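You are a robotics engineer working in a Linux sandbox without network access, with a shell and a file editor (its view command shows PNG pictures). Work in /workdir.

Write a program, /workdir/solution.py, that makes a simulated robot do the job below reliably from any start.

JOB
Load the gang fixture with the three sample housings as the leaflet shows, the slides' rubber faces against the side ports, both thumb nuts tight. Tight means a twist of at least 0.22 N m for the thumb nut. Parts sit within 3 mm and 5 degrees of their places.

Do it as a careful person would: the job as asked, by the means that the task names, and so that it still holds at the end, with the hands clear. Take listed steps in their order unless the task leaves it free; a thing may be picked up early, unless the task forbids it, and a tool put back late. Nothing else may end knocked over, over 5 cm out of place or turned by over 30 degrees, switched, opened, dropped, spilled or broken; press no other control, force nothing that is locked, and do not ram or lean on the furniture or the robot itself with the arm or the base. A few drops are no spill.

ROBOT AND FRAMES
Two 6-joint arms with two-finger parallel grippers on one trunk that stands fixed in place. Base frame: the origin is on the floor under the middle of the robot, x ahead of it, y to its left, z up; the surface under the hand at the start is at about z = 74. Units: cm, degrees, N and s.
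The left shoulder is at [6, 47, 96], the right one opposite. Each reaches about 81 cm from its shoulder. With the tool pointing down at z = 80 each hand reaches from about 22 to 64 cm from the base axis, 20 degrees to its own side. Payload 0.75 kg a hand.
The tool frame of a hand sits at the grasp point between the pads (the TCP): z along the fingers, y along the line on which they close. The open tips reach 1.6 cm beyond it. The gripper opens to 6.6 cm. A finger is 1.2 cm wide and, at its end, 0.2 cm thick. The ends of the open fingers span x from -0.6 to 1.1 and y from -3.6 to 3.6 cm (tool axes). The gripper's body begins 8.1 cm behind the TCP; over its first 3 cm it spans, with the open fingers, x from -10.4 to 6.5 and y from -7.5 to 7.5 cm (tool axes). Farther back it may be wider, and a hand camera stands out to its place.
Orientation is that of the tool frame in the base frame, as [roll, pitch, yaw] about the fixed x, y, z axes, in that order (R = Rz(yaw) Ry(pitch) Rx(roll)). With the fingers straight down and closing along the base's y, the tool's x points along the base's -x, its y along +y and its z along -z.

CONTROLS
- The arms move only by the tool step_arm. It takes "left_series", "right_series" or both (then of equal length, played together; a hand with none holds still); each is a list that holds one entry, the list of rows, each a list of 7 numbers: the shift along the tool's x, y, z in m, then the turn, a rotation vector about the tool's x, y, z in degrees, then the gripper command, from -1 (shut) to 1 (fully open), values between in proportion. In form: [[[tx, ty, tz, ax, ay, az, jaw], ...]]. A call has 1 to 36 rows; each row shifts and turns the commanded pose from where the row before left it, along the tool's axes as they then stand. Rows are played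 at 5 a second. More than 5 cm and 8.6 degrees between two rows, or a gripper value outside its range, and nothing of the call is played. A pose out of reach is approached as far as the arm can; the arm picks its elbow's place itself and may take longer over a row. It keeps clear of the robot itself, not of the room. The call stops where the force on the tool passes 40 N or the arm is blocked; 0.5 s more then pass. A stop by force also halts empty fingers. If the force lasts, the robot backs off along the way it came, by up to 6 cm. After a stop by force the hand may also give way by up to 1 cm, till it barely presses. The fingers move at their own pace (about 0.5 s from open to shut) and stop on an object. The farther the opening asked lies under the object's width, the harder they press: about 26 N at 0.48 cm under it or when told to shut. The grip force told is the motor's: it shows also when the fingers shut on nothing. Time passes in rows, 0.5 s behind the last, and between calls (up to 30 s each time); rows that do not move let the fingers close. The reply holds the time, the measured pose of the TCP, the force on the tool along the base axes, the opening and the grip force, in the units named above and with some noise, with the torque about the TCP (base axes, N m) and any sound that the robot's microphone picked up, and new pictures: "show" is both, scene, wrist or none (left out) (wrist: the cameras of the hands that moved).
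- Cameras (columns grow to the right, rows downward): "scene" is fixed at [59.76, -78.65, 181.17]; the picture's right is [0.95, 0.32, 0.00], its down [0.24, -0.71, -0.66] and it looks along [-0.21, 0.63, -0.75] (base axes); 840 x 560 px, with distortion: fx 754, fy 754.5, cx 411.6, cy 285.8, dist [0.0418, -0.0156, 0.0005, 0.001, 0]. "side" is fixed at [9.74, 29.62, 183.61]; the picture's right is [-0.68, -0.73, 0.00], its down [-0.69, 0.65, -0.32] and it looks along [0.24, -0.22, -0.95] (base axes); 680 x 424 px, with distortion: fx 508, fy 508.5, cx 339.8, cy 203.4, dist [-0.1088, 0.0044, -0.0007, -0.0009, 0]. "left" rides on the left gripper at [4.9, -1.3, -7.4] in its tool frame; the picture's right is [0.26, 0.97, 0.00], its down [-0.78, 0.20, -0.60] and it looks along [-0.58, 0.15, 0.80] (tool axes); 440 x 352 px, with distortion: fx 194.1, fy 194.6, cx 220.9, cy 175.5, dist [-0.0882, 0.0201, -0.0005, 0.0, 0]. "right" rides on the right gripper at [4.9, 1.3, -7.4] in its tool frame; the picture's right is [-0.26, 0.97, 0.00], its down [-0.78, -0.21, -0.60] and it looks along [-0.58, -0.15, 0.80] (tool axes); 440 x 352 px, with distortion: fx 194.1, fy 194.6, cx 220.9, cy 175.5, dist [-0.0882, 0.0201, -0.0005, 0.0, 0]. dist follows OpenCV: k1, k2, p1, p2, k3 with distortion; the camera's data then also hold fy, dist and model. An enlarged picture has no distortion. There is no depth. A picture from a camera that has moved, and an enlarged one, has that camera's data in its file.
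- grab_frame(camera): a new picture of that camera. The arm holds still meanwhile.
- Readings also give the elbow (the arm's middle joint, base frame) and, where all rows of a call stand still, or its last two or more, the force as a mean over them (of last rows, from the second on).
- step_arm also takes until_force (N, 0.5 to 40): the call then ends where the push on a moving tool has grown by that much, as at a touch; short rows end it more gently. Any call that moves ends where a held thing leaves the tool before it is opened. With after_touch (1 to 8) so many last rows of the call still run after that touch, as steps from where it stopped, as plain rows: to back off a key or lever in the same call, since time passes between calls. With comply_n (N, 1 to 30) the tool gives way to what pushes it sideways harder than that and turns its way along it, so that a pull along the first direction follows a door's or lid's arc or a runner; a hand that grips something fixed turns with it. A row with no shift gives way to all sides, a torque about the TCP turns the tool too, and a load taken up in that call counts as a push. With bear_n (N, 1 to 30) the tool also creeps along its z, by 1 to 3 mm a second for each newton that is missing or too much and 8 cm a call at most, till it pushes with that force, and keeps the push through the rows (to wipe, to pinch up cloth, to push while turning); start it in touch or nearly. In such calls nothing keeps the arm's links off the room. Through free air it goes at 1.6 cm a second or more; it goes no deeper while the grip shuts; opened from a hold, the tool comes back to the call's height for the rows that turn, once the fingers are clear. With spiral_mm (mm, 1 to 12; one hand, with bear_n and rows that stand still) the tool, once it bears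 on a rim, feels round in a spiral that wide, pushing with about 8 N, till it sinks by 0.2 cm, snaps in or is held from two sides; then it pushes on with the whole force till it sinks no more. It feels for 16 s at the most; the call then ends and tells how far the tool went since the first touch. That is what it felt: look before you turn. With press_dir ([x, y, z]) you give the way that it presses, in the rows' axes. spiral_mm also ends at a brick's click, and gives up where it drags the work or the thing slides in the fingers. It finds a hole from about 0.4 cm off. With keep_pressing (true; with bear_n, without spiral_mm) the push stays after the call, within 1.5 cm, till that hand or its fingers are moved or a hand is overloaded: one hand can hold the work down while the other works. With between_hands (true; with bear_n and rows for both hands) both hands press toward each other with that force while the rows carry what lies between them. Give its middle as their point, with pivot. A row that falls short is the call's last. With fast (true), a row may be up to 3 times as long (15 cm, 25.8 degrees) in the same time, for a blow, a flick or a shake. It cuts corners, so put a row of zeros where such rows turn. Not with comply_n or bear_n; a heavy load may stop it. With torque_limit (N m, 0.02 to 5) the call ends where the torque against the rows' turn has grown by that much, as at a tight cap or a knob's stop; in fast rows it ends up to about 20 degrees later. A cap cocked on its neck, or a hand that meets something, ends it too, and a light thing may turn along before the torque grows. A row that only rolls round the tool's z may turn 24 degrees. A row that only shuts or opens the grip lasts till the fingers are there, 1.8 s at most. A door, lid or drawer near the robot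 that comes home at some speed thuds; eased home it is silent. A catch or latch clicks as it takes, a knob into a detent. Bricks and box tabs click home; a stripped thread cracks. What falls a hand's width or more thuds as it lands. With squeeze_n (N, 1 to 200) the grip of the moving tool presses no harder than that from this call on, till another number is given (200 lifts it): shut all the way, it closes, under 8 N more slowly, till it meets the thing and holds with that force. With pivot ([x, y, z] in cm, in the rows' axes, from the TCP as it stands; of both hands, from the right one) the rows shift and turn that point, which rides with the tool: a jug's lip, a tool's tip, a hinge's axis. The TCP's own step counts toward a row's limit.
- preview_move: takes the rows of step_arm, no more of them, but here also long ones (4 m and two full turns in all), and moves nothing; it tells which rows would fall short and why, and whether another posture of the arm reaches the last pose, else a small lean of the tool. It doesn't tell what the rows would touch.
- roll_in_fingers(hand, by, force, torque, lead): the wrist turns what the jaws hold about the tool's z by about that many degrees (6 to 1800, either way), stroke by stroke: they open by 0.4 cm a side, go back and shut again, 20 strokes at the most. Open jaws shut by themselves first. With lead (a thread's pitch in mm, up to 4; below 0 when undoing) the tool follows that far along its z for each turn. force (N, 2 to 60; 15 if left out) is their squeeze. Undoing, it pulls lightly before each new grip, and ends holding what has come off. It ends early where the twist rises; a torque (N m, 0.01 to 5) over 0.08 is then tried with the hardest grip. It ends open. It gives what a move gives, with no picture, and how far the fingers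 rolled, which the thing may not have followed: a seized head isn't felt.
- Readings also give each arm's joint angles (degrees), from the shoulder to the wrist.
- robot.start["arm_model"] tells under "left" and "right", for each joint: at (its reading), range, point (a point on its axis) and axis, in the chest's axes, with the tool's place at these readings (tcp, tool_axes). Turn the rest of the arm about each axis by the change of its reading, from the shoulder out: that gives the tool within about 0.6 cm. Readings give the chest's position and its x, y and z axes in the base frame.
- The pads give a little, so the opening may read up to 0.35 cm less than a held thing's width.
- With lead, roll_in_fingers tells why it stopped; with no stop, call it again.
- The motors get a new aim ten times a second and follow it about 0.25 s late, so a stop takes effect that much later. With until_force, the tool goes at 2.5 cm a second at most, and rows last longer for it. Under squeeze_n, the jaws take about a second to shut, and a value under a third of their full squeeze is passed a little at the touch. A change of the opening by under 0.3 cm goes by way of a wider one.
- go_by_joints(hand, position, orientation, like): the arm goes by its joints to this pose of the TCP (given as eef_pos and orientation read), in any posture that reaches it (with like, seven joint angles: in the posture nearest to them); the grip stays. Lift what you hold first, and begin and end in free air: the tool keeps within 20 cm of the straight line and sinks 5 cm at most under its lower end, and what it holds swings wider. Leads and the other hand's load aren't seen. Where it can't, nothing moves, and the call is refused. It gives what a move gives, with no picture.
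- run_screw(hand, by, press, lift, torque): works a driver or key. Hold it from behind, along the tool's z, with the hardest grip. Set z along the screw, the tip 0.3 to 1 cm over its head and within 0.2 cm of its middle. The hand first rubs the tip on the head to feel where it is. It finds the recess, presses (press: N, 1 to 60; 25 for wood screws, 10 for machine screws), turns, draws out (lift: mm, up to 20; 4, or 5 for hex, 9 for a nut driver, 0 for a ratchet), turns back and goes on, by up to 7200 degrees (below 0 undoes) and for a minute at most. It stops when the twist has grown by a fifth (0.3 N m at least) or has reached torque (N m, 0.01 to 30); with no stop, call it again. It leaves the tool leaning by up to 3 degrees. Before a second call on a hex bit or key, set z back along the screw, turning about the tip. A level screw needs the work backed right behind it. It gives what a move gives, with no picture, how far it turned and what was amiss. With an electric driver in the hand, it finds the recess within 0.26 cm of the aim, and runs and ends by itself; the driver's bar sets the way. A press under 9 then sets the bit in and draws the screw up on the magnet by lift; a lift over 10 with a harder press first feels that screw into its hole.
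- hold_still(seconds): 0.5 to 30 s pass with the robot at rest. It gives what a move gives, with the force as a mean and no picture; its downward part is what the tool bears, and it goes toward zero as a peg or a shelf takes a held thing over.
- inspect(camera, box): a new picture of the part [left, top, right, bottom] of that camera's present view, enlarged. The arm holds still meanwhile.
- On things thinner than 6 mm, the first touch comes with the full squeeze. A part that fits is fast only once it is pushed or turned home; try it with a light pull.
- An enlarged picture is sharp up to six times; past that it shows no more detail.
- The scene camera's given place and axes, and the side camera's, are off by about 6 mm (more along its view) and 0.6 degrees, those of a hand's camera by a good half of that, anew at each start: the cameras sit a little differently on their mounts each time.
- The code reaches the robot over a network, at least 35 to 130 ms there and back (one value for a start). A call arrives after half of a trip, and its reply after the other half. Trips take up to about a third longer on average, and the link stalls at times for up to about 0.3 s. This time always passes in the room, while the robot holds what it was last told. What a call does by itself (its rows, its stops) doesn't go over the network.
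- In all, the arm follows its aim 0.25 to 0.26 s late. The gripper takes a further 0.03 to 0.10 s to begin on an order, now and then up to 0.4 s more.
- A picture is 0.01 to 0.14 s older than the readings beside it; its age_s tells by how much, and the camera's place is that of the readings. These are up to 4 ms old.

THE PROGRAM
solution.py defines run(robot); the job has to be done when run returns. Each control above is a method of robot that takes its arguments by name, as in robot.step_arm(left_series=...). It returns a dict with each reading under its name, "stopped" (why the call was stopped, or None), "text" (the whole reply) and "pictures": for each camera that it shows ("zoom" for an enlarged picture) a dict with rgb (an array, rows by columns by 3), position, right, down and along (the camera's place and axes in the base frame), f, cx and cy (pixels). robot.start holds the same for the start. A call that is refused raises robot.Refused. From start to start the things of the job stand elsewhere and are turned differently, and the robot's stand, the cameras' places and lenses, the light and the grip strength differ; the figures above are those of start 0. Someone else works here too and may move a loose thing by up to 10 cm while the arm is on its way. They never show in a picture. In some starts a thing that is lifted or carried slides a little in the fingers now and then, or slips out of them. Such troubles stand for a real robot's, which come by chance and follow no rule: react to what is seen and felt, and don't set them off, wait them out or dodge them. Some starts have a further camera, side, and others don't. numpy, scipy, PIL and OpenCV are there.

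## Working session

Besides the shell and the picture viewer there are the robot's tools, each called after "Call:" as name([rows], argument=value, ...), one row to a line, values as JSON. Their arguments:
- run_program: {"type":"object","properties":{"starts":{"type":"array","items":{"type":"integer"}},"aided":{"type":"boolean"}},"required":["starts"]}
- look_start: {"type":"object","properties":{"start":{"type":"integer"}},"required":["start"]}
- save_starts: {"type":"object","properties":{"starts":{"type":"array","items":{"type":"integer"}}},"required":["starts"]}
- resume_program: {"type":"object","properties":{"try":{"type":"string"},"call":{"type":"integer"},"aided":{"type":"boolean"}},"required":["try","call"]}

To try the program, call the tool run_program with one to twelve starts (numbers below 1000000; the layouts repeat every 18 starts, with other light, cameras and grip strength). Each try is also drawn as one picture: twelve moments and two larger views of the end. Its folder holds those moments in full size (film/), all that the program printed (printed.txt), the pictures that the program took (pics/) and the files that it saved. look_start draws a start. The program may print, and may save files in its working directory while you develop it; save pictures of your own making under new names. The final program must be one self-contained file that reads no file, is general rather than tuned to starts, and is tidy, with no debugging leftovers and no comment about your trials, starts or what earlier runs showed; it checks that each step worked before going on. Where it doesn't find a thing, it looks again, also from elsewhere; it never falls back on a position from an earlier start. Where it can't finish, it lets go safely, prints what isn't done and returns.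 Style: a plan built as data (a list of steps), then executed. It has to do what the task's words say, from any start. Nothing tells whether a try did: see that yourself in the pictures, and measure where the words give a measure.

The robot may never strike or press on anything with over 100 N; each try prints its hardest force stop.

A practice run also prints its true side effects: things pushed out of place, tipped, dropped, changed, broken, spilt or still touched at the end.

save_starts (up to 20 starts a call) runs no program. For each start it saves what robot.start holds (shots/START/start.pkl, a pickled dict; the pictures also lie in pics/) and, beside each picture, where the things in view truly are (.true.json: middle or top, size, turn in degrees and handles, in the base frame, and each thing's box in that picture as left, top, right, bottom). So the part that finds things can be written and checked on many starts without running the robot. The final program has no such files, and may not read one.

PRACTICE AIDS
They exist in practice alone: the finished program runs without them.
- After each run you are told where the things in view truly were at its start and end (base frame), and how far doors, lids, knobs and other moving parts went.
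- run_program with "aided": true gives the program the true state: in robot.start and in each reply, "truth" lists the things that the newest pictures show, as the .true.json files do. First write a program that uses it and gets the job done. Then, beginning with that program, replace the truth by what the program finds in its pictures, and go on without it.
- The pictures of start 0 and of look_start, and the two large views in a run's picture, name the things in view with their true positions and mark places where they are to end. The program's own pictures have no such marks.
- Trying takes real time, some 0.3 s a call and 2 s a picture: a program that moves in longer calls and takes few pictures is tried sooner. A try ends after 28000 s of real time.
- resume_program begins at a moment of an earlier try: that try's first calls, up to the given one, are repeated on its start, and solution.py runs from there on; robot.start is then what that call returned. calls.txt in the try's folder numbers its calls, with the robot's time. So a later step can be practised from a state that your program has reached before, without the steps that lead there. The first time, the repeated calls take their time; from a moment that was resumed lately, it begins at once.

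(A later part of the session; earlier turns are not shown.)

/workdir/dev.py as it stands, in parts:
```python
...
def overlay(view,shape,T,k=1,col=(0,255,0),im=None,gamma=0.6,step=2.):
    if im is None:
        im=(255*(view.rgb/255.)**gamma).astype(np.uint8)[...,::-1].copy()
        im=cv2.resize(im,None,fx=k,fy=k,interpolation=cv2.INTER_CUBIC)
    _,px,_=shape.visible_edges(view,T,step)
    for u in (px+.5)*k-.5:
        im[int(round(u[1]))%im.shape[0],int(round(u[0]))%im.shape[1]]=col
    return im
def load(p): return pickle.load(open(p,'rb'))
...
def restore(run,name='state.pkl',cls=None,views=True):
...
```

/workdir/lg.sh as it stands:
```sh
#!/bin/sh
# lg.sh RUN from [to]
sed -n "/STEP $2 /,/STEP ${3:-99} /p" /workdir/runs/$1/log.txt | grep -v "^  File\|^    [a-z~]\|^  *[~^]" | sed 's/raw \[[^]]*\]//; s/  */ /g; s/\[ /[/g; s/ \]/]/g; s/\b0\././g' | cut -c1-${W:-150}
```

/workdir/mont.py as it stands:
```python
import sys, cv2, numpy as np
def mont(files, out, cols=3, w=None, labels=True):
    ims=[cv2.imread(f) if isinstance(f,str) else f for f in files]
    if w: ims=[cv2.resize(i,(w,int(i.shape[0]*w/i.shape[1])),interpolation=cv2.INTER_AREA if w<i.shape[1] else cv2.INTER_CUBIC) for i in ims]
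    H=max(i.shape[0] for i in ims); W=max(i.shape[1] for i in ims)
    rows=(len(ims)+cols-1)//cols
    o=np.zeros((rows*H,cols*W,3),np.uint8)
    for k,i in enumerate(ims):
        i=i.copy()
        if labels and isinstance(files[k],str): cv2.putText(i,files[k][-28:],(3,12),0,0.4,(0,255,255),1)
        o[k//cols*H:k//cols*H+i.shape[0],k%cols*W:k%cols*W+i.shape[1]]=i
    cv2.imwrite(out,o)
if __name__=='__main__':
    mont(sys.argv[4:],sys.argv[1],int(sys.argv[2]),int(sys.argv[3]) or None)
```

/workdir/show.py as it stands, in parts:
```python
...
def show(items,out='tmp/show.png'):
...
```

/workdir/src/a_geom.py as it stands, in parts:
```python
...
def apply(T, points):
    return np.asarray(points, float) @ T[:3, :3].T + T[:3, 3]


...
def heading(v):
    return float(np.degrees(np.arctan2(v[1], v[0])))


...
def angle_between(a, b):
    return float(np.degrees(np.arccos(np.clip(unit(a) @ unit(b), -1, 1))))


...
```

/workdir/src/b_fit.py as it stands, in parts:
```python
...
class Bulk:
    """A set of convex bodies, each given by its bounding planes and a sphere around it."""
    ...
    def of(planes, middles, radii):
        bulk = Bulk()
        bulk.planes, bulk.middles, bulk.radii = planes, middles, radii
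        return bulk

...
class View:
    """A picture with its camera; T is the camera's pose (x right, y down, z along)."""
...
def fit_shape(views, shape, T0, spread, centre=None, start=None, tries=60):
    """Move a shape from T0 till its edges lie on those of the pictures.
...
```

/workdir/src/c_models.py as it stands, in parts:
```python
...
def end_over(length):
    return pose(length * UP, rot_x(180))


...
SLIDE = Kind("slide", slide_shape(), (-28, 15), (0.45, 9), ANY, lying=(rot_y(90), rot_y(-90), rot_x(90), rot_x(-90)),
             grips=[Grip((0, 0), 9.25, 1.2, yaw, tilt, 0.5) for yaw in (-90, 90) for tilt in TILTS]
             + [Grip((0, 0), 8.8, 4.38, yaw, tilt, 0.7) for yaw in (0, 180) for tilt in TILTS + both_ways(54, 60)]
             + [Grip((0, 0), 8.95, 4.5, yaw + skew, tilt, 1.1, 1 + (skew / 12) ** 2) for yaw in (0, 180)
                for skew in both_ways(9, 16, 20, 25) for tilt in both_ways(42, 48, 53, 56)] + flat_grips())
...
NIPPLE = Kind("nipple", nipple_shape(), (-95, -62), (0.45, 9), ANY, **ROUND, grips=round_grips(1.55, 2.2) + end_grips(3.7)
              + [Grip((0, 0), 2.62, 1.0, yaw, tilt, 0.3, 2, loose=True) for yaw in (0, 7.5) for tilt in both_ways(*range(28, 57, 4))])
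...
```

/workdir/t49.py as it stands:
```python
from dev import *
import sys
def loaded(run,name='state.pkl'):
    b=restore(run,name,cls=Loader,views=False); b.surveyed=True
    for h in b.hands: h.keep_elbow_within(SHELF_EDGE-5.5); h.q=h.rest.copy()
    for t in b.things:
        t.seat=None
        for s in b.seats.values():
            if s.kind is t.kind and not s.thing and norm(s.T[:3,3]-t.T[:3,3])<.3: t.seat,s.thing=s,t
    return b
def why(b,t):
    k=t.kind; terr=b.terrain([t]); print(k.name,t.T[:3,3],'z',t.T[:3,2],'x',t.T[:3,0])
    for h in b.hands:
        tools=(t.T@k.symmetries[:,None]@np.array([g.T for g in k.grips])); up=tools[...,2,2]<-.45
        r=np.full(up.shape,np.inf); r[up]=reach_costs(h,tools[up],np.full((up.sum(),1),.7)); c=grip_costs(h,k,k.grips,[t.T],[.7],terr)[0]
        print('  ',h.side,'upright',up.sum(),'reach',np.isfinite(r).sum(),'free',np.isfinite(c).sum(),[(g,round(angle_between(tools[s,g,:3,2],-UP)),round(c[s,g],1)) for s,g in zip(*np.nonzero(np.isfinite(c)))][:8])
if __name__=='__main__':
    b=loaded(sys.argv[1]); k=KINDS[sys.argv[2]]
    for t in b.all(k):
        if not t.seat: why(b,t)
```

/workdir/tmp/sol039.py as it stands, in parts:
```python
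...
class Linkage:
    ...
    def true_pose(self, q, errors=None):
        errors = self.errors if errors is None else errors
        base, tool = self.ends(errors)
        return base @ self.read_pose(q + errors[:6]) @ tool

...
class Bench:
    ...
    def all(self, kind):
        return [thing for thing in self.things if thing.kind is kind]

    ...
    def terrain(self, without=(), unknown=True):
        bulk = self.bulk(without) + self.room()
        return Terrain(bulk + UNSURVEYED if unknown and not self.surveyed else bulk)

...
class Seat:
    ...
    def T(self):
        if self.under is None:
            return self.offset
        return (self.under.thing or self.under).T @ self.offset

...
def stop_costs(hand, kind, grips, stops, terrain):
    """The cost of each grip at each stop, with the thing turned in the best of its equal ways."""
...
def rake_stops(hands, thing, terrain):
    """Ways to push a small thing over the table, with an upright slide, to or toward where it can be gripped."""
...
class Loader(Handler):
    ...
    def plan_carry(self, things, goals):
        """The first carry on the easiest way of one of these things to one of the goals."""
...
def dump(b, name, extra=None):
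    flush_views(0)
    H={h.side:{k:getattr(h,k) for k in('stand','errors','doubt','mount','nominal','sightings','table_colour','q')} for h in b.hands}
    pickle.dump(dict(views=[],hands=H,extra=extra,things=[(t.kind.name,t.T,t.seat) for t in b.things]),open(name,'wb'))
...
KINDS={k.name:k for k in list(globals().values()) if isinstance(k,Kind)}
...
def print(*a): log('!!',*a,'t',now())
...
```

```bash
cd /workdir && W=150 ./lg.sh 039_start1 19 22 | grep -v "look .* fixture" | head -120
```

```text
STEP 19 load right nut t 1185.9 cpu 430.04 MB 215
 carry left nut [-15.67 26.98 .] to None [-20.5 -1. .] sweep None tilt 0 yaw 90 w 3.28 cost 12.77 t 1185.9
 look 101 nut 0 [-.07 -.07 -.15 .01 .02 .] .67 198 1.64
 look 101 nut 1 [-.06 -.07 -.2 .06 -.02 .05] .71 207 1.0
 short .44 3.0
 line up [-.16 .17 -.13]
 line up [.17 -.11 -.07]
 width 3.19 3.28 [.12 -.04 -.06]
 look 102 nut 0 [-.12 -.19 .03 -.02 -. -.04] .77 185 6.53
 line up [-.12 -.14 .12]
 set down [-.1 -.16 .01]
 look 103 nut 0 [.17 .02 -.04 . -. .] .76 223 .44
 TRUTH nut centre [-20.3 -1. .9] believed [-20.33 -.98 .86] foot .0 yaw -149.0 tilt 0
 carry right nut [-20.33 -.98 -.04] to right nut [-1.03 -15.5 14.48] sweep None tilt 5 yaw 90 w 3.28 cost 6.23 t 1150.7
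 look 104 nut 0 [.17 .07 . -. .01 .] .03 10 .38
 look 104 nut 1 [-.58 1.08 -.01 .01 -.01 -.] .11 30 2.35
 TRUTH nut centre [-17.2 6.4 .9] believed [-20.33 -.98 .86] foot .0 yaw -148.0 tilt 0
 TRUTH nut centre [-10.9 34.9 .9] believed [-20.33 -.98 .86] foot .0 yaw -27.0 tilt 0
!! load: a nut is not where it was t 1228.5
 candidate nut [-17.09 6.59 -.2] 0 .85 .81 68 1.07 True
 candidate nut [-17.09 6.59 -.2] 0 .85 .81 68 1.07 True
 candidate nut [-17.09 6.59 -.2] 0 .85 .81 68 1.07 True
 candidate nut [-16.99 6.62 2.04] -180 .89 .7 62 .97 True
 candidate nut [-17. 6.61 2.05] -180 .89 .7 62 .97 True
 candidate nut [-17.02 6.61 2.07] -180 .89 .7 62 .97 True
 search nut 8 [1.07] [. . 1. -17.09 6.59 .]
 TRUTH nut centre [-17.2 6.4 .9] believed [-17.09 6.59 .9] foot .0 yaw -148.0 tilt 0
 TRUTH nut centre [-10.9 34.9 .9] believed [-17.09 6.59 .9] foot .0 yaw -27.0 tilt 0
 carry left nut [-17.09 6.59 .] to None [-20.5 -1. .] sweep None tilt 10 yaw 90 w 3.28 cost 12.68 t 1243.9
 look 107 nut 0 [-.14 -.15 -.12 .02 .01 .] .75 217 1.55
 look 107 nut 0 [-.01 -.25 .15 -.02 -.03 .] .55 188 2.3
 look 107 nut 1 [-.02 -.25 .17 -.06 -.06 .02] .56 190 .87
 line up [.01 -.18 .12]
 width 3.17 3.28 [-.04 -.12 .12]
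 look 108 nut 0 [-.09 -.19 .1 -.1 -.07 -.03] .76 189 5.76
 short .21 2.7
 line up [-.15 .18 .17]
 set down [-.07 .04 -.1]
 look 109 nut 0 [.05 -.13 -.01 . -.01 .] .76 220 .23
 TRUTH nut centre [-20.4 -1.2 .9] believed [-20.45 -1.13 .89] foot .0 yaw -164.0 tilt 0
 carry right nut [-20.45 -1.13 -.01] to right nut [-1.03 -15.5 14.48] sweep None tilt 5 yaw 90 w 3.28 cost 6.2 t 1237.8
 look 110 nut 0 [.03 .01 -.22 -.01 .01 -.] .71 206 3.23
 look 110 nut 1 [.04 .03 -.26 .04 -.03 .01] .77 225 1.74
 line up [.17 .2 .32]
 line up [.08 .11 .12]
 width 3.2 3.28 [.12 .08 .14]
 look 111 nut 0 [-.05 -.05 .05 .01 -.07 .01] .78 200 .44
 line up [.21 -.07 .09]
 line up [-.08 -.02 .03]
 insert .9 [.04 -.06 .02] [15.3, 9.9, 2.0]
 stroke 160.1 .44 [-1.14 -15.64 16.2] .14 3.2 None
 thread .6 [-.01 .02 .21] .5
 line up [.19 -.05 .33]
 line up [-. .05 -.1]
 stroke 328.7 1.36 [-1.09 -15.56 16.42] .09 3.21 None
 short 1.19 -2.6
 line up [.1 .16 .96]
 line up [.18 .09 .64]
 line up [-.09 -.11 .21]
 stroke 328.7 2.27 [-1.02 -15.46 16.06] .12 3.19 None
 line up [-.08 -.05 .03]
 stroke 329.2 3.19 [-1.07 -15.5 16.25] .11 3.22 None
 line up [.26 .15 .62]
 line up [.24 .11 -.15]
 line up [.06 .04 .86]
 line up [-.06 -.01 .18]
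 stroke 328.9 4.1 [-1.06 -15.52 16.15] .12 3.2 None
 stroke 329.3 5.01 [-1.16 -15.55 16.71] .12 3.19 None
 TRUTH nut centre [-1. -15.5 14.8] believed [-1.03 -15.5 15.38] foot 13.9 yaw 154.0 tilt 0
STEP 20 load left nut t 1413.1 cpu 450.89 MB 215
 carry left nut [-10.72 34.93 .] to left nut [-1.03 15.5 14.48] sweep None tilt 0 yaw 90 w 3.28 cost 1.69 t 1274.8
 look 113 nut 0 [-.09 -.12 -.19 . .02 .] .66 211 2.77
 look 113 nut 1 [-.07 -.12 -.25 .02 -.07 .] .73 232 1.62
 line up [.12 -.01 .01]
 width 3.18 3.28 [.02 -.06 .02]
 look 114 nut 0 [.06 -.16 .07 .02 -.03 -.01] .83 208 4.43
 line up [.31 -.1 .4]
 line up [.38 -.22 .47]
 line up [.22 -.14 .49]
 short .4 1.5
 short .57 1.6
 line up [.02 -.03 .03]
 insert .9 [-.26 .05 -.22] [14.6, -9.9, 1.9]
 trim [-.1 .01 -.07]
 insert .9 [-.13 .03 .06] [8.2, -4.5, 4.4]
 stroke 196.5 .55 [-.88 15.36 17.03] .11 3.18 None
 thread .6 [-.18 -.04 -.46] 1.3
 stroke 206.1 .57 [-.52 15.04 16.67] .13 3.18 None
 thread 1.1 [-.58 .3 -.09] 6.6
 line up [.13 .01 .43]
 short .39 .4
 line up [-.04 -.01 .44]
 line up [.35 -.25 .88]
 line up [.23 -.14 .78]
 line up [.16 -.11 .67]
 short .29 3.6
 line up [.02 -.03 .11]
 TRUTH nut centre [9. 26.9 1.7] believed [-1.03 15.5 15.38] foot -.5 yaw -104.0 tilt 58
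 TRUTH nut centre [-1. -15.5 14.8] believed [-1.03 15.5 15.38] foot 13.9 yaw 154.0 tilt 0
!! load: a nut is not on its stud t 1496.2
 search nut 8 [.24, .65, .57] [-.01 1. . -2.59 12.11 3.05]
 candidate nut [9.3 29.01 -.1] 0 .77 .87 67 1.1 True
 candidate nut [9.63 29.21 1.91] -180 .79 .75 60 .99 True
 search nut 14 [1.1] [. . 1. 9.3 29.01 .]
 TRUTH nut centre [9.3 29. .9] believed [9.3 29.01 .9] foot .0 yaw 173.0 tilt 0
 TRUTH nut centre [-1. -15.5 14.8] believed [9.3 29.01 .9] foot 13.9 yaw 154.0 tilt 0
 carry left nut [9.3 29.01 .] to None [-2.5 26. .] sweep None tilt 20 yaw 90 w 3.28 cost 9.41 t 1524.8
 look 122 nut 0 [.11 -.19 -.17 . .03 -.] .73 216 2.61
 look 122 nut 1 [.15 -.19 -.22 -.02 -.02 -.01] .76 225 1.25
 look 122 nut 0 [.31 -.22 .15 . -.02 -.] .54 189 3.08
 look 122 nut 1 [.3 -.22 .16 .01 -.04 -.01] .54 189 .88
 short .34 3.2
 line up [.13 .01 -.01]
 width 3.19 3.28 [.2 -.01 .03]
 look 123 nut 0 [-.14 -.11 -.04 -.11 -.08 -.05] .91 240 5.01
 short .32 2.3
 line up [.14 -.02 -.07]
 set down [.08 .07 .08]
 look 124 nut 0 [-.2 .04 -.13 .01 .01 -.] .73 208 1.55
 look 124 nut 1 [-.19 .02 -.16 -.07 -.03 -.] .77 218 .7
```

```bash
cd /workdir && W=150 ./lg.sh 039_start1 19 22 | grep -v "look .* fixture" | sed -n '128,200p'
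```

```text
 short .4 1.1
 line up [-.03 -.02 -.11]
 insert .9 [.05 -.02 -.1] [14.9, -8.4, 2.1]
 stroke 196.4 .55 [-.82 15.59 16.43] .11 3.22 None
 thread .6 [-.18 -.32 .11] -8.3
 line up [.32 -.11 .54]
 line up [. . .15]
 stroke 329.6 1.46 [-.89 15.57 16.09] .12 3.22 None
 line up [.23 -.14 .31]
 short .39 .7
 short .52 -.4
 short .98 .7
 line up [-.04 -. -.98]
 line up [.13 -.06 1.41]
 line up [.02 -.05 .13]
 stroke 329.3 2.38 [-.94 15.59 16.36] .13 3.21 None
 short .85 .9
 line up [-.12 .09 -.04]
 stroke 329.6 3.29 [-.78 15.56 16.25] .13 3.19 None
 line up [.01 .02 .06]
 stroke 329.9 4.21 [-1.01 15.61 16.24] .13 3.2 None
 line up [.04 -.06 .08]
 stroke 329.9 5.12 [-.99 15.61 16.15] .13 3.2 None
 TRUTH nut centre [-1. 15.5 14.8] believed [-1.03 15.5 15.38] foot 13.9 yaw 120.0 tilt 0
STEP 21 tighten left nut t 1697.4 cpu 476.85 MB 223
 line up [.13 -.05 .26]
 line up [.11 -.05 .19]
 stroke 109.9 5.43 [-.62 15.6 16.11] .12 3.2 None
 stroke 329.4 6.34 [-1.04 15.61 16.39] .16 3.24 None
!! tighten: a nut is not on its stud t 1749.6
 candidate nut [6.45 19.78 1.63] 91 .54 .74 23 .91 True
 search nut 8 [.91] [.01 -1. . 6.45 19.78 1.65]
 TRUTH nut centre [-1. 15.5 14.7] believed [6.47 18.88 1.65] foot 13.7 yaw 43.0 tilt 0
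 TRUTH nut centre [-1. -15.5 14.8] believed [6.47 18.88 1.65] foot 13.9 yaw 154.0 tilt 0
 carry left slide [6.65 9. 2.2] to None [4.17 21.1 .7] sweep [5.7 . .] tilt 42 yaw -110 w 4.5 cost 22.39 t 1759.5
 look 130 slide 0 [.06 .27 -.07 -.11 .01 -1.08] .68 385 1.66
 look 130 slide 1 [.06 .26 -.09 -.23 .08 -1.08] .69 389 .59
 line up [-.05 -.12 .09]
 width 4.43 4.5 [.03 -.01 .09]
 look 131 slide 0 [.16 .06 -.08 -1. .01 1.2] .79 422 10.36
 look 131 slide 1 [.22 .02 -.16 -4.74 -4.38 1.83] .92 489 3.04
 TRUTH slide centre [4.3 20.9 12.4] believed [4.92 20.77 12.2] foot 7.1 yaw -108.0 tilt 1
 TRUTH slide centre [6.6 . 7.5] believed [4.92 20.77 12.2] foot 2.2 yaw -90.0 tilt 0
 TRUTH slide centre [6.6 -9. 7.5] believed [4.92 20.77 12.2] foot 2.2 yaw -90.0 tilt 0
!! tighten: the slide has slid in the fingers t 1808.8
 carry left slide [5.39 20.35 6.94] to None [-20.5 27.5 .] sweep None tilt 36 yaw -112 w 4.5 cost 19.15 t 1811.8
 look 132 slide 0 [-. -.01 -.05 .01 .05 -.02] .9 480 .15
 line up [-.33 .04 -.12]
 set down [-.06 .03 .09]
 look 133 slide 0 [-.25 .05 . -. -. .64] .04 25 .82
 look 133 slide 1 [-.45 -.01 .01 -.03 -.2 .82] .05 35 .51
 TRUTH slide centre [6.6 . 7.5] believed [-20.5 27.5 5.3] foot 2.2 yaw -90.0 tilt 0
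 TRUTH slide centre [6.6 -9. 7.5] believed [-20.5 27.5 5.3] foot 2.2 yaw -90.0 tilt 0
 TRUTH slide centre [-67.5 37.2 -71.8] believed [-20.5 27.5 5.3] foot -74.0 yaw -156.0 tilt 90
!! tighten: a slide is not where it was t 1835.2
 search slide 8 [.0, .07] [-.13 -. .99 -20.31 27.33 .64]
 search slide 14 [.0, .0, .05] [-.17 .01 .99 -20.29 27.38 -.15]
 search slide 28 [.0, .0, .05] [-.18 -. .98 -20.15 27.46 -.05]
 search slide 99 [.0, .0, .0, .0, .05] [-.18 -. .98 -20.15 27.46 -.05]
 TRUTH slide centre [6.6 . 7.5] believed [-20.5 27.5 5.3] foot 2.2 yaw -90.0 tilt 0
 TRUTH slide centre [6.6 -9. 7.5] believed [-20.5 27.5 5.3] foot 2.2 yaw -90.0 tilt 0
 TRUTH slide centre [-67.5 37.2 -71.8] believed [-20.5 27.5 5.3] foot -74.0 yaw -156.0 tilt 90
!! tighten: a slide is not to be found t 1956.4
 search slide 8 [.0, .0] [-.09 .02 1. -20.12 27.4 .01]
 search slide 14 [.0, .0, .06] [-.14 .01 .99 -19.9 27.67 .14]
 search slide 28 [.0, .0, .06] [-.14 .01 .99 -19.9 27.67 .14]
 search slide 99 [.0, .0, .0, .0, .06] [-.14 .01 .99 -19.9 27.67 .14]
 TRUTH slide centre [6.6 . 7.5] believed [-20.5 27.5 5.3] foot 2.2 yaw -90.0 tilt 0
 TRUTH slide centre [6.6 -9. 7.5] believed [-20.5 27.5 5.3] foot 2.2 yaw -90.0 tilt 0
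 TRUTH slide centre [-67.5 37.2 -71.8] believed [-20.5 27.5 5.3] foot -74.0 yaw -156.0 tilt 90
!! tighten: a slide is not to be found t 2105.6
 search slide 8 [.0, .08] [-.19 .19 .96 -20.21 26.52 .43]
 search slide 14 [.0, .0, .07] [-.12 .12 .99 -20.31 27.07 .04]
```

```bash
cd /workdir && W=170 ./lg.sh 039_start5 3 6 | grep -v "look .* fixture\|line up\|short\|candidate" | head -70; W=170 ./lg.sh 039_start5 15 18 | grep -v "look .* fixture\|line up\|short\|insert" | head -60
```

```text
STEP 3 fetch bar t .0 cpu 2.07 MB 91
STEP 4 fetch sleeve nipple t .0 cpu 2.42 MB 102
 carry right slide [-.86 -24.65 .5] to None [13.09 -5.8 .7] sweep [-.99 -5.61 .] tilt 53 yaw 81 w 4.5 cost 54.63 t .0
 look 0 slide 0 [-.06 -.11 .04 -.04 .03 -.3] .77 321 .35
 width 4.4 4.5 [.01 .09 .15]
 look 1 slide 0 [-.04 -.13 -.1 .6 .56 -.67] .73 260 3.33
 sweep [-.08 -.45 -.58]
 sweep [-.15 -.2 -.31]
 sweep [. -.06 -.14]
 TRUTH slide centre [12.1 -10.7 11.9] believed [11.5 -7.19 10.97] foot 6.6 yaw -34.0 tilt 0
 carry right slide [11.38 -7.25 5.67] to None [-20.5 -14.5 .] sweep None tilt 53 yaw 81 w 4.5 cost 14.82 t 75.0
 look 2 slide 0 [-.01 -.04 -.03 -.03 -.15 -.22] .7 253 .47
 look 2 slide 1 [-.02 .01 -.02 -.95 -.49 -1.59] .72 262 1.03
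 set down [.03 .11 .21]
 look 3 slide 0 [.09 -.15 -.08 .03 .02 -1.69] .74 278 1.5
 TRUTH slide centre [-20.4 -14.5 5.3] believed [-20.41 -14.65 5.22] foot .0 yaw -138.0 tilt 0
 search nipple 8 [.0, .0, .0, 1.0] [.01 .03 1. 10.93 -12.82 -.22]
 TRUTH nipple centre [10.3 -12.7 1.1] believed [10.94 -12.77 1.63] foot -.2 yaw -34.0 tilt 90
 TRUTH nipple centre [-8.4 -35.1 1.8] believed [10.94 -12.77 1.63] foot .0 yaw 99.0 tilt 0
 TRUTH nipple centre [-17.2 -22.6 1.8] believed [10.94 -12.77 1.63] foot .0 yaw -20.0 tilt 0
 carry right slide [-20.41 -14.65 -.08] to None [12.75 -11.04 .7] sweep [-.99 -5.61 .] tilt 42 yaw 90 w 4.38 cost 42.73 t 107.2
 look 6 slide 0 [.01 -.09 -.05 -.19 .06 -1.89] .66 277 1.8
 look 6 slide 1 [.01 -.1 -.05 -.35 .1 -2.23] .67 281 .76
 width 4.35 4.38 [-.04 -.06 -.04]
 look 7 slide 0 [.01 -.06 -.13 .36 -.37 .12] .69 204 2.72
 look 7 slide 1 [-.03 -.11 -.11 .63 -.89 -1.11] .77 230 .7
 TRUTH slide centre [12.9 -11. 8.8] believed [11.89 -12.21 11.67] foot 3.4 yaw -29.0 tilt 1
 TRUTH slide centre [8.7 -23.8 5.9] believed [11.89 -12.21 11.67] foot .6 yaw -85.0 tilt 0
 TRUTH slide centre [3.9 -24.2 5.9] believed [11.89 -12.21 11.67] foot .6 yaw -85.0 tilt 0
!! fetch: the right arm was stopped: stopped in row 7 (right hand): the force on the tool passed its limit at 40 N (the readings are from after the stop); the commanded p
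 carry right slide [11.95 -12.22 6.38] to None [-20.5 -14.5 .] sweep None tilt 42 yaw 90 w 4.38 cost 12.62 t 171.8
 look 8 slide 0 [.03 -.03 -.25 .14 -.16 -.17] .57 168 3.04
 look 8 slide 1 [.03 . -.62 -.16 -.37 .64] .78 232 1.25
 TRUTH slide centre [-20.2 -12.9 8.8] believed [-20.15 -13.1 8.7] foot 3.4 yaw -135.0 tilt 3
 TRUTH slide centre [3.9 -24.2 5.9] believed [-20.15 -13.1 8.7] foot .6 yaw -85.0 tilt 0
 TRUTH slide centre [8.7 -23.8 5.9] believed [-20.15 -13.1 8.7] foot .6 yaw -85.0 tilt 0
!! fetch: the slide has slid in the fingers t 186.1
 carry right slide [-20.04 -12.91 3.4] to None [-14.5 5. .] sweep None tilt 41 yaw 90 w 4.38 cost 12.45 t 189.7
 look 9 slide 0 [-.05 -.04 -.03 .26 -.21 -.09] .76 244 .84
 set down [.24 -.07 .12]
 look 10 slide 0 [-.34 . -.07 -. -.02 1.16] .57 236 1.96
 look 10 slide 1 [-.31 .02 -.05 .17 -.39 .87] .61 255 .95
 TRUTH slide centre [-14.9 5. 5.3] believed [-14.84 5. 5.23] foot .0 yaw -59.0 tilt 0
 search nipple 8 [1.06] [-.58 -.81 . 11.19 -11.47 1.1]
 TRUTH nipple centre [10.3 -12.7 1.1] believed [10.12 -12.97 1.1] foot -.2 yaw -34.0 tilt 90
 TRUTH nipple centre [-8.4 -35.1 1.8] believed [10.12 -12.97 1.1] foot .0 yaw 99.0 tilt 0
 TRUTH nipple centre [-17.2 -22.6 1.8] believed [10.12 -12.97 1.1] foot .0 yaw -20.0 tilt 0
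 carry right slide [-14.84 5. -.07] to None [12.43 -10.42 .7] sweep [-. -5.7 .] tilt 42 yaw 74 w 4.5 cost 44.24 t 224.9
 look 13 slide 0 [.06 .01 -.04 .04 -.16 -1.32] .7 313 1.05
 look 13 slide 1 [.05 .01 -.02 .13 -.62 -1.08] .73 328 1.64
 width 4.45 4.5 [-.12 -.12 -.05]
 look 14 slide 0 [.02 -. -.12 -.03 .04 -.05] .69 264 .72
 look 14 slide 1 [.16 .22 -.16 -2.39 1.46 -.19] .74 276 .44
 sweep [-.03 -.14 -.17]
 sweep [-.23 -.01 -.34]
 sweep [-.03 -.17 -.24]
 TRUTH slide centre [12.4 -15.5 12.] believed [11.85 -11.62 11.64] foot 6.7 yaw -19.0 tilt 1
 carry right slide [11.81 -11.72 6.34] to None [-14.5 8. .] sweep None tilt 42 yaw 74 w 4.5 cost 14.05 t 294.6
 look 15 slide 0 [-.07 -.09 .02 -.07 .05 .03] .71 276 .65
 look 15 slide 1 [-.08 -.09 .03 -.13 .12 .23] .71 277 .07
 set down [.06 .19 .14]
 look 16 slide 0 [-.12 -.2 -.03 .06 -.01 .71] .76 305 .84
 TRUTH slide centre [-14.7 7.8 5.3] believed [-14.62 7.8 5.27] foot .0 yaw -29.0 tilt 0
 search nipple 8 [1.11] [-.89 -.45 . 14.22 -17.54 1.1]
 TRUTH nipple centre [12.6 -18.2 1.1] believed [12.57 -18.37 1.1] foot -.2 yaw -63.0 tilt 90
 TRUTH nipple centre [-8.4 -35.1 1.8] believed [12.57 -18.37 1.1] foot .0 yaw 99.0 tilt 0
 TRUTH nipple centre [-17.2 -22.6 1.8] believed [12.57 -18.37 1.1] foot .0 yaw -20.0 tilt 0
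STEP 5 fetch nut t 325.4 cpu 143.5 MB 279
STEP 6 load right housing t 325.4 cpu 144.06 MB 279
STEP 15 load left nipple t 1042.2 cpu 324.01 MB 279
 carry left nipple [-17.36 -22.69 .] to left nipple [-.97 9. 9.94] sweep None tilt 35 yaw 90 w 2.2 cost 5.34 t 937.8
 look 75 nipple 0 [.16 . . .01 .01 -.] .0 1 .3
 look 75 nipple 1 [.46 .51 -.03 -. -.02 -.] .02 5 .76
 TRUTH nipple centre [-11.5 -23.4 1.1] believed [-17.36 -22.69 1.85] foot -.2 yaw -98.0 tilt 90
 TRUTH nipple centre [-8.4 -35.1 1.8] believed [-17.36 -22.69 1.85] foot .0 yaw 99.0 tilt 0
 TRUTH nipple centre [12.6 -18.2 1.1] believed [-17.36 -22.69 1.85] foot -.2 yaw -63.0 tilt 90
!! load: a nipple is not where it was t 1057.1
 candidate nipple [-9.86 -23.68 1.06] 175 .6 .87 73 1.05 True
 candidate nipple [-13.5 -23.05 1.13] -11 .49 .91 69 1.05 True
 candidate nipple [-9.86 -23.69 1.07] -5 .6 .87 73 1.05 True
 candidate nipple [-13.5 -23.05 1.14] -9 .48 .89 68 1.04 True
 candidate nipple [-9.86 -23.73 1.07] 12 .6 .86 72 1.04 True
 candidate nipple [-13.48 -23.02 1.13] -5 .47 .89 68 1.03 True
 candidate nipple [-12.07 -23.52 3.54] 180 .47 .61 42 .75 True
 search nipple 8 [1.05] [.98 -.18 . -13.5 -23.05 1.14]
 TRUTH nipple centre [-11.5 -23.4 1.1] believed [-11.68 -23.38 1.14] foot -.2 yaw -98.0 tilt 90
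 TRUTH nipple centre [-8.4 -35.1 1.8] believed [-11.68 -23.38 1.14] foot .0 yaw 99.0 tilt 0
 TRUTH nipple centre [12.6 -18.2 1.1] believed [-11.68 -23.38 1.14] foot -.2 yaw -63.0 tilt 90
 carry right nipple [-8.57 -35.15 .] to None [-22. -11.5 .] sweep None tilt 0 yaw 90 w 2.2 cost 6.71 t 1072.6
 look 78 nipple 0 [-.04 -.11 -.04 .01 -.01 -.] .94 297 .29
 width 2.05 2.2 [.02 .08 .04]
 look 79 nipple 0 [.01 -.06 -.08 .01 -.01 -.] .89 161 .66
 set down [-.09 -.18 .]
 look 80 nipple 0 [.06 .3 -.03 .02 -.01 -.] .84 249 1.11
 TRUTH nipple centre [-21.9 -11.2 1.8] believed [-21.94 -11.2 1.82] foot .0 yaw 129.0 tilt 0
 carry left nipple [-21.94 -11.2 -.03] to left nipple [-.97 9. 9.94] sweep None tilt 10 yaw 90 w 2.2 cost .56 t 1066.7
 look 81 nipple 0 [.13 .03 .04 -. . -.] .91 264 .34
 width 2.07 2.2 [.17 -.17 .25]
 look 82 nipple 0 [.03 .02 -.19 -.11 -.08 .06] .7 124 1.98
 look 82 nipple 1 [.06 .01 -.22 -.58 -.31 .06] .7 124 .26
 look 83 sleeve 0 [-.09 -.12 -.01 . -. .] .87 118 1.02
 look 84 sleeve 0 [-.09 -.08 -.05 -.01 -.01 .] .77 67 .84
 look 84 nipple 0 [-.02 .04 .03 .11 -. -.] .86 113 .13
 put off .06 .11
 TRUTH nipple centre [-1.1 9. 11.8] believed [-.97 9. 11.79] foot 10.0 yaw 160.0 tilt 0
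STEP 16 load middle nipple t 1139.6 cpu 342.35 MB 279
 carry right nipple [-13.5 -23.05 1.14] to middle nipple [-.97 . 9.94] sweep None tilt 56 yaw 90 w 2.2 cost 9.02 t 1107.5
 look 85 nipple 0 [-.06 -.13 .07 -. -.01 -.3] .47 136 .57
 look 85 nipple 1 [-.06 -.09 .27 -.04 -.26 1.78] .65 191 2.28
 look 85 nipple 0 [-.09 -.16 -.07 -. -. 1.97] .65 181 1.66
 look 85 nipple 1 [-.06 -.16 . -.04 -.26 1.65] .68 194 .39
 width 2.07 2.2 [-.14 -.15 -.]
 look 86 nipple 0 [.08 .01 -.09 -.1 -.17 .08] .52 112 .88
 look 86 nipple 1 [.16 .02 -.1 .04 -1.45 .06] .57 122 .18
 look 87 sleeve 0 [-. -.11 -.04 .01 -. -.] .89 144 .75
 trim [.08 -.19 .01]
 look 88 sleeve 0 [.14 .12 -.04 -. . .01] .88 87 1.68
 look 88 nipple 0 [.12 .06 .04 .22 -.02 .01] .74 91 .64
 put off .14 .22
 TRUTH nipple centre [-.8 .2 11.9] believed [-.97 . 11.79] foot 10.1 yaw -154.0 tilt 180
STEP 17 load right nipple t 1189.2 cpu 358.59 MB 279
!! load: a nipple cannot be gripped where it seems to be t 1189.2
 candidate nipple [12.63 -18.38 -.05] 0 .77 .57 39 .8 True
 candidate nipple [12.63 -18.38 -.05] 0 .78 .58 40 .81 True
 candidate nipple [10.87 -19.14 .97] 25 .85 .77 62 1.02 True
 candidate nipple [14.18 -17.5 .87] 27 .83 .86 73 1.11 True
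 search nipple 8 [1.11] [-.88 -.47 . 14.18 -17.5 1.1]
 TRUTH nipple centre [12.6 -18.2 1.1] believed [12.55 -18.37 1.1] foot -.2 yaw -63.0 tilt 90
 TRUTH nipple centre [-.8 .2 11.9] believed [12.55 -18.37 1.1] foot 10.1 yaw -154.0 tilt 180
```

```bash
cd /workdir && cat > t52.py <<'E'
from t49 import *
b=loaded(sys.argv[1]); t=[t for t in b.all(KINDS[sys.argv[2]]) if not t.seat][0]
for x in b.things: print(x.kind.name,x.T[:3,3],round(heading(x.T[:,0])))
why(b,t)
t0=time.time(); goals=rake_stops(b.hands,t,b.terrain([t])); print(len(goals),time.time()-t0)
for g in goals[:8]: print(g.T[:3,3],round(heading(g.T[:,0])),g.sweep,g.onward)
terr=b.terrain(b.all(SLIDE)[2:])
for h in b.hands:
    c=stop_costs(h,SLIDE,SLIDE.grips,goals,terr); print(h.side,np.isfinite(c).any(1).sum())
for s in b.all(SLIDE):
    c=b.plan_carry([s],goals); print(s.T[:3,3],c and (c.hand.side,c.cost,c.target[:3,3],c.stop.sweep))
E
python3 t52.py 039_start5 nipple
```

```text
fixture [0. 0. 0.] 0
housing [-1.5  0.   2.2] 0
housing [-1.5 -9.   2.2] 0
housing [-1.5  9.   2.2] 0
slide [ 6.65 -9.    2.2 ] 0
slide [6.65 0.   2.2 ] 0
slide [6.65 9.   2.2 ] 0
bar [-18.75   1.52   0.  ] 8
leaflet [20.2   1.85  0.  ] -15
sleeve [-0.97  9.    9.3 ] 0
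sleeve [-0.97  0.    9.3 ] 0
sleeve [-0.97 -9.    9.3 ] 0
nipple [ 14.19 -17.54   1.1 ] -154
nipple [-0.97  9.    9.94] 0
nipple [-0.97  0.    9.94] 0
nut [-14.47  22.29   0.  ] 0
nut [-16.01  32.32   0.  ] 0
nipple holder [  1.84 -33.16   0.  ] 0
slide holder [  3.88 -24.37   0.  ] 4
nipple [ 14.19 -17.54   1.1 ] z [-0.9  -0.44  0.  ] x [-0. -0. -1.]
   left upright 366 reach 0 free 0 []
   right upright 366 reach 162 free 0 []
0 3.050288200378418Traceback (most recent call last):
  File "/workdir/t52.py", line 9, in <module>
    c=stop_costs(h,SLIDE,SLIDE.grips,goals,terr); print(h.side,np.isfinite(c).any(1).sum())
  File "/workdir/src/i_moves.py", line 57, in stop_costs
    costs = grip_costs(hand, kind, grips, poses, rises, terrain).min(1)
            ~~~~~~~~~~^^^^^^^^^^^^^^^^^^^^^^^^^^^^^^^^^^^^^^^^^^
  File "/workdir/src/g_plan.py", line 49, in grip_costs
    tools = np.array(poses)[:, None, None] @ kind.symmetries[:, None] @ np.array([grip.T for grip in grips])
            ~~~~~~~~~~~~~~~~~~~~~~~~~~~~~~~^~~~~~~~~~~~~~~~~~~~~~~~~~
ValueError: matmul: Input operand 1 has a mismatch in its core dimension 0, with gufunc signature (n?,k),(k,m?)->(n?,m?) (size 4 is different from 1)
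```

```bash
cd /workdir && python3 - <<'E'
from dev import *
b=restore('039_start5')
ims=[]
for n in (78,85,86,88):
    v=b.views[n]; im=(255*(v.rgb/255.)**.6).astype(np.uint8)[...,::-1].copy(); print(v.size)
    ims.append(cv2.resize(im,(660,528),interpolation=cv2.INTER_CUBIC))
cv2.imwrite('tmp/show.png',np.vstack([np.hstack(ims[:2]),np.hstack(ims[2:])]))
E
```

```text
[440 351]
[440 351]
[440 351]
[440 351]
```

View /workdir/tmp/show.png

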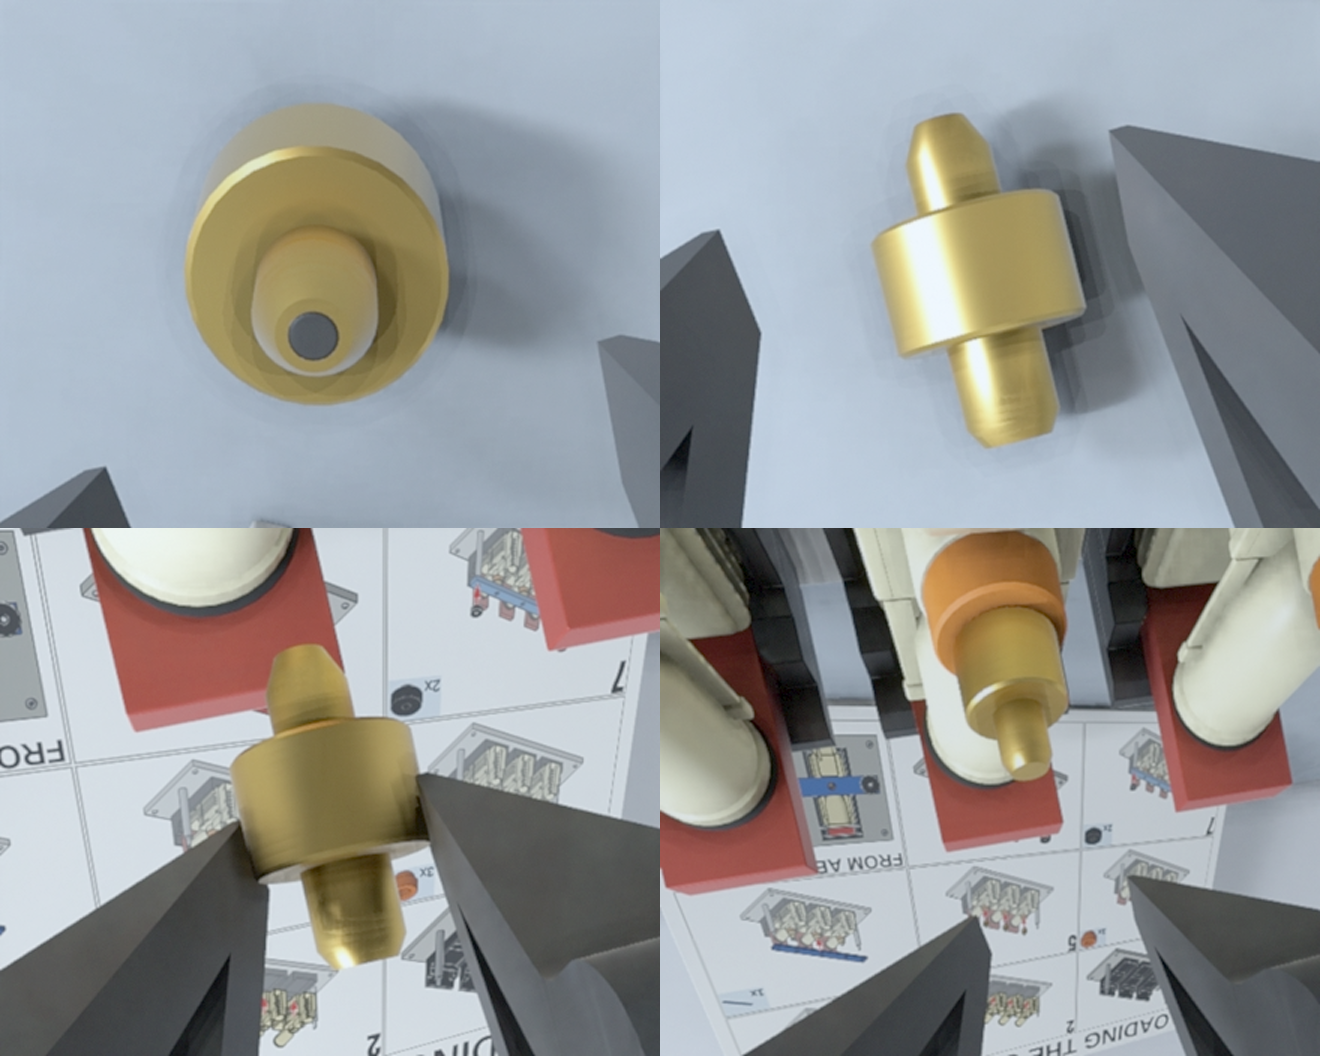

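```bash
cd /workdir && cat > t53.py <<'E'
# collect nipple views (lying on table or held), fit both directions
from dev import *
import sys
out=[]
for run in sorted(glob.glob('runs/03[3-9]_start*')):
    run=run[5:]
    if not os.path.exists(f'runs/{run}/views.pkl') or not os.path.exists(f'runs/{run}/state.pkl'): continue
    try: b=restore(run)
    except Exception as e: print(run,e); continue
    for v in b.views:
        if hasattr(v,'fitted') and v.fitted[0] in('nipple','sleeve','slide','nut'):
            if len(v.fitted)<4: continue
            d={k:x for k,x in v.__dict__.items() if k not in('hand','rgb')}; d['png']=cv2.imencode('.png',v.rgb)[1]; d['run']=run; d['tool']=v.hand.true_pose(v.q); d['table']=v.hand.table_colour; out.append(d)
pickle.dump(out,open('tmp/parts.pkl','wb')); print(len(out), {k:sum(d['fitted'][0]==k for d in out) for k in('nipple','sleeve','slide','nut')})
E
python3 t53.py; cat >> dev.py <<'E'
class Obj: pass
def part_views(kind):
    out=[]
    for d in load('/workdir/tmp/parts.pkl'):
        if d['fitted'][0]==kind:
            v=View.__new__(View); v.__dict__.update(d); v.rgb=cv2.imdecode(d['png'],1); v.blockers=Bulk.of(*d['fitted'][3]); v.hand=Obj(); v.hand.table_colour=d['table']; v.hand.tool=d['tool']; out.append(v)
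    return out
E
cat > t54.py <<'E'
from dev import *
V=[v for v in part_views('nipple')]
ims=[]
for v in V:
    T=v.fitted[2]; mid=apply(T,NIPPLE.shape.middle); a=angle_between(T[:3,2],v.eye-mid)
    if 45<a<135:
        fits=[fit_shape([v],NIPPLE.shape,S,[.3,.3,.3,3,3,3],tries=100) for S in (T,T@end_over(3.7))]
        print(v.run[2:],v.number,T[2,2].round(2),mid,round(a),[(round(f.share,2),int(f.count),int(f.merit)) for f in fits])
        if len(ims)<12: ims+=[overlay(v,NIPPLE.shape,f.T,1,step=3)[:350] for f in fits]
cv2.imwrite('tmp/show.png',np.vstack([np.hstack(ims[i:i+4]) for i in range(0,len(ims)//4*4,4)]))
E
python3 t54.py
```

```text
927 {'nipple': 154, 'sleeve': 194, 'slide': 493, 'nut': 86}
4_start10 47 1.0 [-21.21 -26.42   1.99] 53 [(np.float64(0.9), 198, 189), (np.float64(0.71), 158, 132)]
4_start10 48 1.0 [-0.85  8.89 17.12] 69 [(np.float64(0.75), 130, 113), (np.float64(0.6), 109, 80)]
4_start10 50 1.0 [-0.91  9.11 11.78] 47 [(np.float64(0.82), 109, 100), (np.float64(0.62), 69, 52)]
4_start10 52 1.0 [-1.27 -0.04 16.  ] 61 [(np.float64(0.71), 123, 103), (np.float64(0.61), 106, 79)]
4_start10 55 1.0 [ 17.75 -21.27   2.03] 48 [(np.float64(0.89), 207, 197), (np.float64(0.73), 165, 141)]
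4_start10 56 1.0 [-1.49 -9.02 16.32] 67 [(np.float64(0.68), 116, 94), (np.float64(0.7), 118, 97)]
4_start10 58 1.0 [-0.82 -8.79 11.96] 46 [(np.float64(0.91), 112, 107), (np.float64(0.68), 85, 69)]
4_start13 91 1.0 [ 12.23 -31.55   1.81] 45 [(np.float64(0.86), 198, 185), (np.float64(0.7), 154, 128)]
4_start13 92 1.0 [-1.1  -0.12 15.72] 61 [(np.float64(0.79), 141, 126), (np.float64(0.66), 116, 92)]
4_start13 95 0.0 [ 15.02 -22.19   1.02] 98 [(np.float64(0.76), 183, 160), (np.float64(0.67), 171, 137)]
4_start13 96 0.01 [ 14.81 -22.33   1.27] 83 [(np.float64(0.62), 156, 117), (np.float64(0.68), 164, 132)]
4_start13 97 0.0 [ -8.09 -32.2    7.5 ] 98 [(np.float64(0.69), 148, 121), (np.float64(0.61), 131, 98)]
4_start13 98 0.0 [-10.01 -32.54   1.06] 89 [(np.float64(0.44), 99, 48), (np.float64(0.4), 85, 35)]
4_start13 101 0.0 [ -9.31 -33.68   1.03] 100 [(np.float64(0.59), 109, 79), (np.float64(0.77), 152, 134)]
4_start13 102 1.0 [-0.94 -9.56 16.04] 76 [(np.float64(0.82), 137, 125), (np.float64(0.57), 96, 67)]
4_start13 104 1.0 [-0.92 -8.98 16.7 ] 76 [(np.float64(0.74), 122, 105), (np.float64(0.56), 91, 62)]
4_start13 106 1.0 [-1.   -9.02 16.39] 76 [(np.float64(0.74), 121, 103), (np.float64(0.57), 94, 66)]
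4_start13 108 1.0 [-0.71 -8.85 11.91] 54 [(np.float64(0.83), 93, 85), (np.float64(0.75), 86, 74)]
4_start14 75 1.0 [-0.67  8.88 16.41] 48 [(np.float64(0.87), 151, 142), (np.float64(0.69), 118, 97)]
4_start14 85 1.0 [  6.69 -24.52   1.81] 45 [(np.float64(0.9), 209, 199), (np.float64(0.74), 166, 143)]
4_start14 86 1.0 [-0.9   0.17 16.94] 60 [(np.float64(0.81), 138, 125), (np.float64(0.63), 107, 81)]
4_start14 90 -0.0 [-19.23 -22.6    1.  ] 98 [(np.float64(0.62), 122, 92), (np.float64(0.75), 155, 134)]
4_start14 91 1.0 [-0.96 -8.81 16.79] 81 [(np.float64(0.75), 121, 105), (np.float64(0.54), 77, 51)]
4_start14 93 1.0 [-0.88 -8.79 11.93] 59 [(np.float64(0.87), 100, 94), (np.float64(0.75), 88, 76)]
4_start4 50 1.0 [-1.24 -0.13 15.72] 56 [(np.float64(0.74), 131, 112), (np.float64(0.55), 97, 65)]
4_start8 56 1.0 [-0.84  8.78 17.26] 57 [(np.float64(0.75), 130, 112), (np.float64(0.62), 107, 81)]
4_start8 60 1.0 [-1.17 -0.38 16.22] 59 [(np.float64(0.82), 142, 129), (np.float64(0.67), 117, 94)]
4_start9 122 1.0 [ 15.23 -37.19   1.81] 46 [(np.float64(0.89), 205, 195), (np.float64(0.75), 166, 144)]
4_start9 123 1.0 [-2.03 -0.17 16.25] 63 [(np.float64(0.8), 138, 124), (np.float64(0.62), 107, 80)]
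4_start9 125 0.99 [-1.01  0.05 16.16] 71 [(np.float64(0.75), 124, 107), (np.float64(0.54), 88, 58)]
4_start9 126 1.0 [-1.06  0.15 16.32] 71 [(np.float64(0.76), 129, 112), (np.float64(0.55), 94, 64)]
4_start9 128 1.0 [-0.85  0.17 11.91] 50 [(np.float64(0.89), 116, 111), (np.float64(0.67), 90, 72)]
4_start9 129 0.0 [10.95 16.7   1.05] 110 [(np.float64(0.83), 162, 148), (np.float64(0.64), 131, 102)]
4_start9 130 0.0 [10.9  16.67  1.05] 71 [(np.float64(0.6), 122, 88), (np.float64(0.8), 154, 139)]
4_start9 131 0.01 [-9.66 34.94  7.44] 117 [(np.float64(0.77), 129, 114), (np.float64(0.63), 108, 82)]
4_start9 132 -0.0 [-9.99 34.84  1.05] 71 [(np.float64(0.59), 121, 88), (np.float64(0.7), 140, 116)]
4_start9 133 0.0 [-10.03  34.81   1.03] 101 [(np.float64(0.58), 110, 78), (np.float64(0.66), 132, 105)]
4_start9 134 1.0 [-1.1  -8.39 15.87] 78 [(np.float64(0.77), 126, 111), (np.float64(0.53), 84, 54)]
4_start9 136 1.0 [-0.91 -8.99 11.89] 57 [(np.float64(0.88), 102, 96), (np.float64(0.74), 89, 76)]
9_start1 82 1.0 [-1.03  8.99 16.67] 49 [(np.float64(0.75), 151, 131), (np.float64(0.55), 108, 73)]
9_start1 86 1.0 [-1.2  -0.32 15.13] 61 [(np.float64(0.79), 129, 115), (np.float64(0.71), 122, 102)]
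9_start1 89 -0.0 [  3.69 -20.01   1.08] 109 [(np.float64(0.79), 163, 145), (np.float64(0.67), 139, 111)]
9_start1 90 -0.0 [  3.72 -20.03   1.01] 72 [(np.float64(0.65), 137, 108), (np.float64(0.75), 158, 136)]
9_start1 91 -0.0 [-21.96 -15.75   7.5 ] 116 [(np.float64(0.7), 109, 91), (np.float64(0.61), 97, 72)]
9_start1 92 0.0 [-22.23 -16.55   1.06] 72 [(np.float64(0.65), 124, 97), (np.float64(0.74), 141, 121)]
9_start11 113 1.0 [-13.12   0.07   4.4 ] 46 [(np.float64(0.83), 159, 146), (np.float64(0.63), 121, 93)]
9_start11 116 1.0 [-0.84  9.22 16.39] 49 [(np.float64(0.87), 153, 144), (np.float64(0.51), 92, 57)]
9_start11 120 1.0 [-1.2  -0.23 15.71] 59 [(np.float64(0.78), 135, 119), (np.float64(0.69), 124, 101)]
9_start11 124 1.0 [-1.36 -8.79 16.04] 61 [(np.float64(0.77), 134, 118), (np.float64(0.67), 117, 93)]
9_start14 61 1.0 [-1.11  9.09 16.39] 50 [(np.float64(0.82), 143, 130), (np.float64(0.64), 111, 86)]
9_start14 72 1.0 [-1.36 -0.1  16.01] 59 [(np.float64(0.88), 156, 147), (np.float64(0.68), 121, 99)]
9_start14 75 0.0 [-17.52 -32.84   1.05] 102 [(np.float64(0.58), 117, 83), (np.float64(0.65), 127, 100)]
9_start14 76 1.0 [-1.   -9.39 16.21] 73 [(np.float64(0.82), 134, 122), (np.float64(0.56), 90, 62)]
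9_start14 78 1.0 [-0.8  -9.06 11.89] 53 [(np.float64(0.89), 111, 105), (np.float64(0.69), 91, 74)]
9_start17 54 1.0 [-0.91 -0.01 16.89] 49 [(np.float64(0.84), 142, 131), (np.float64(0.61), 100, 73)]
9_start17 57 -0.0 [-10.03 -25.91   1.07] 96 [(np.float64(0.73), 148, 126), (np.float64(0.59), 124, 89)]
9_start17 58 -0.0 [ -9.96 -25.92   1.02] 133 [(np.float64(0.74), 164, 141), (np.float64(0.92), 210, 202)]
9_start2 3 1.0 [ 18.24 -14.29   1.97] 54 [(np.float64(0.09), 17, -57), (np.float64(0.07), 14, -63)]
9_start2 107 1.0 [ 20.58 -36.65   1.75] 45 [(np.float64(0.88), 204, 193), (np.float64(0.74), 160, 137)]
9_start2 108 1.0 [-1.26 -0.31 16.6 ] 63 [(np.float64(0.77), 122, 107), (np.float64(0.55), 86, 58)]
9_start2 110 1.0 [-1.09  0.07 11.8 ] 46 [(np.float64(0.87), 106, 99), (np.float64(0.72), 68, 57)]
9_start5 75 1.0 [-16.91 -22.18   1.82] 46 [(np.float64(0.02), 5, -87), (np.float64(0.01), 3, -86)]
9_start5 85 -0.0 [-11.77 -23.54   1.07] 96 [(np.float64(0.74), 139, 119), (np.float64(0.65), 133, 104)]
9_start5 86 1.0 [-0.97  0.11 16.54] 80 [(np.float64(0.55), 91, 61), (np.float64(0.66), 101, 80)]
9_start5 88 1.0 [-0.68  0.04 11.86] 58 [(np.float64(0.73), 75, 64), (np.float64(0.73), 80, 68)]
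```

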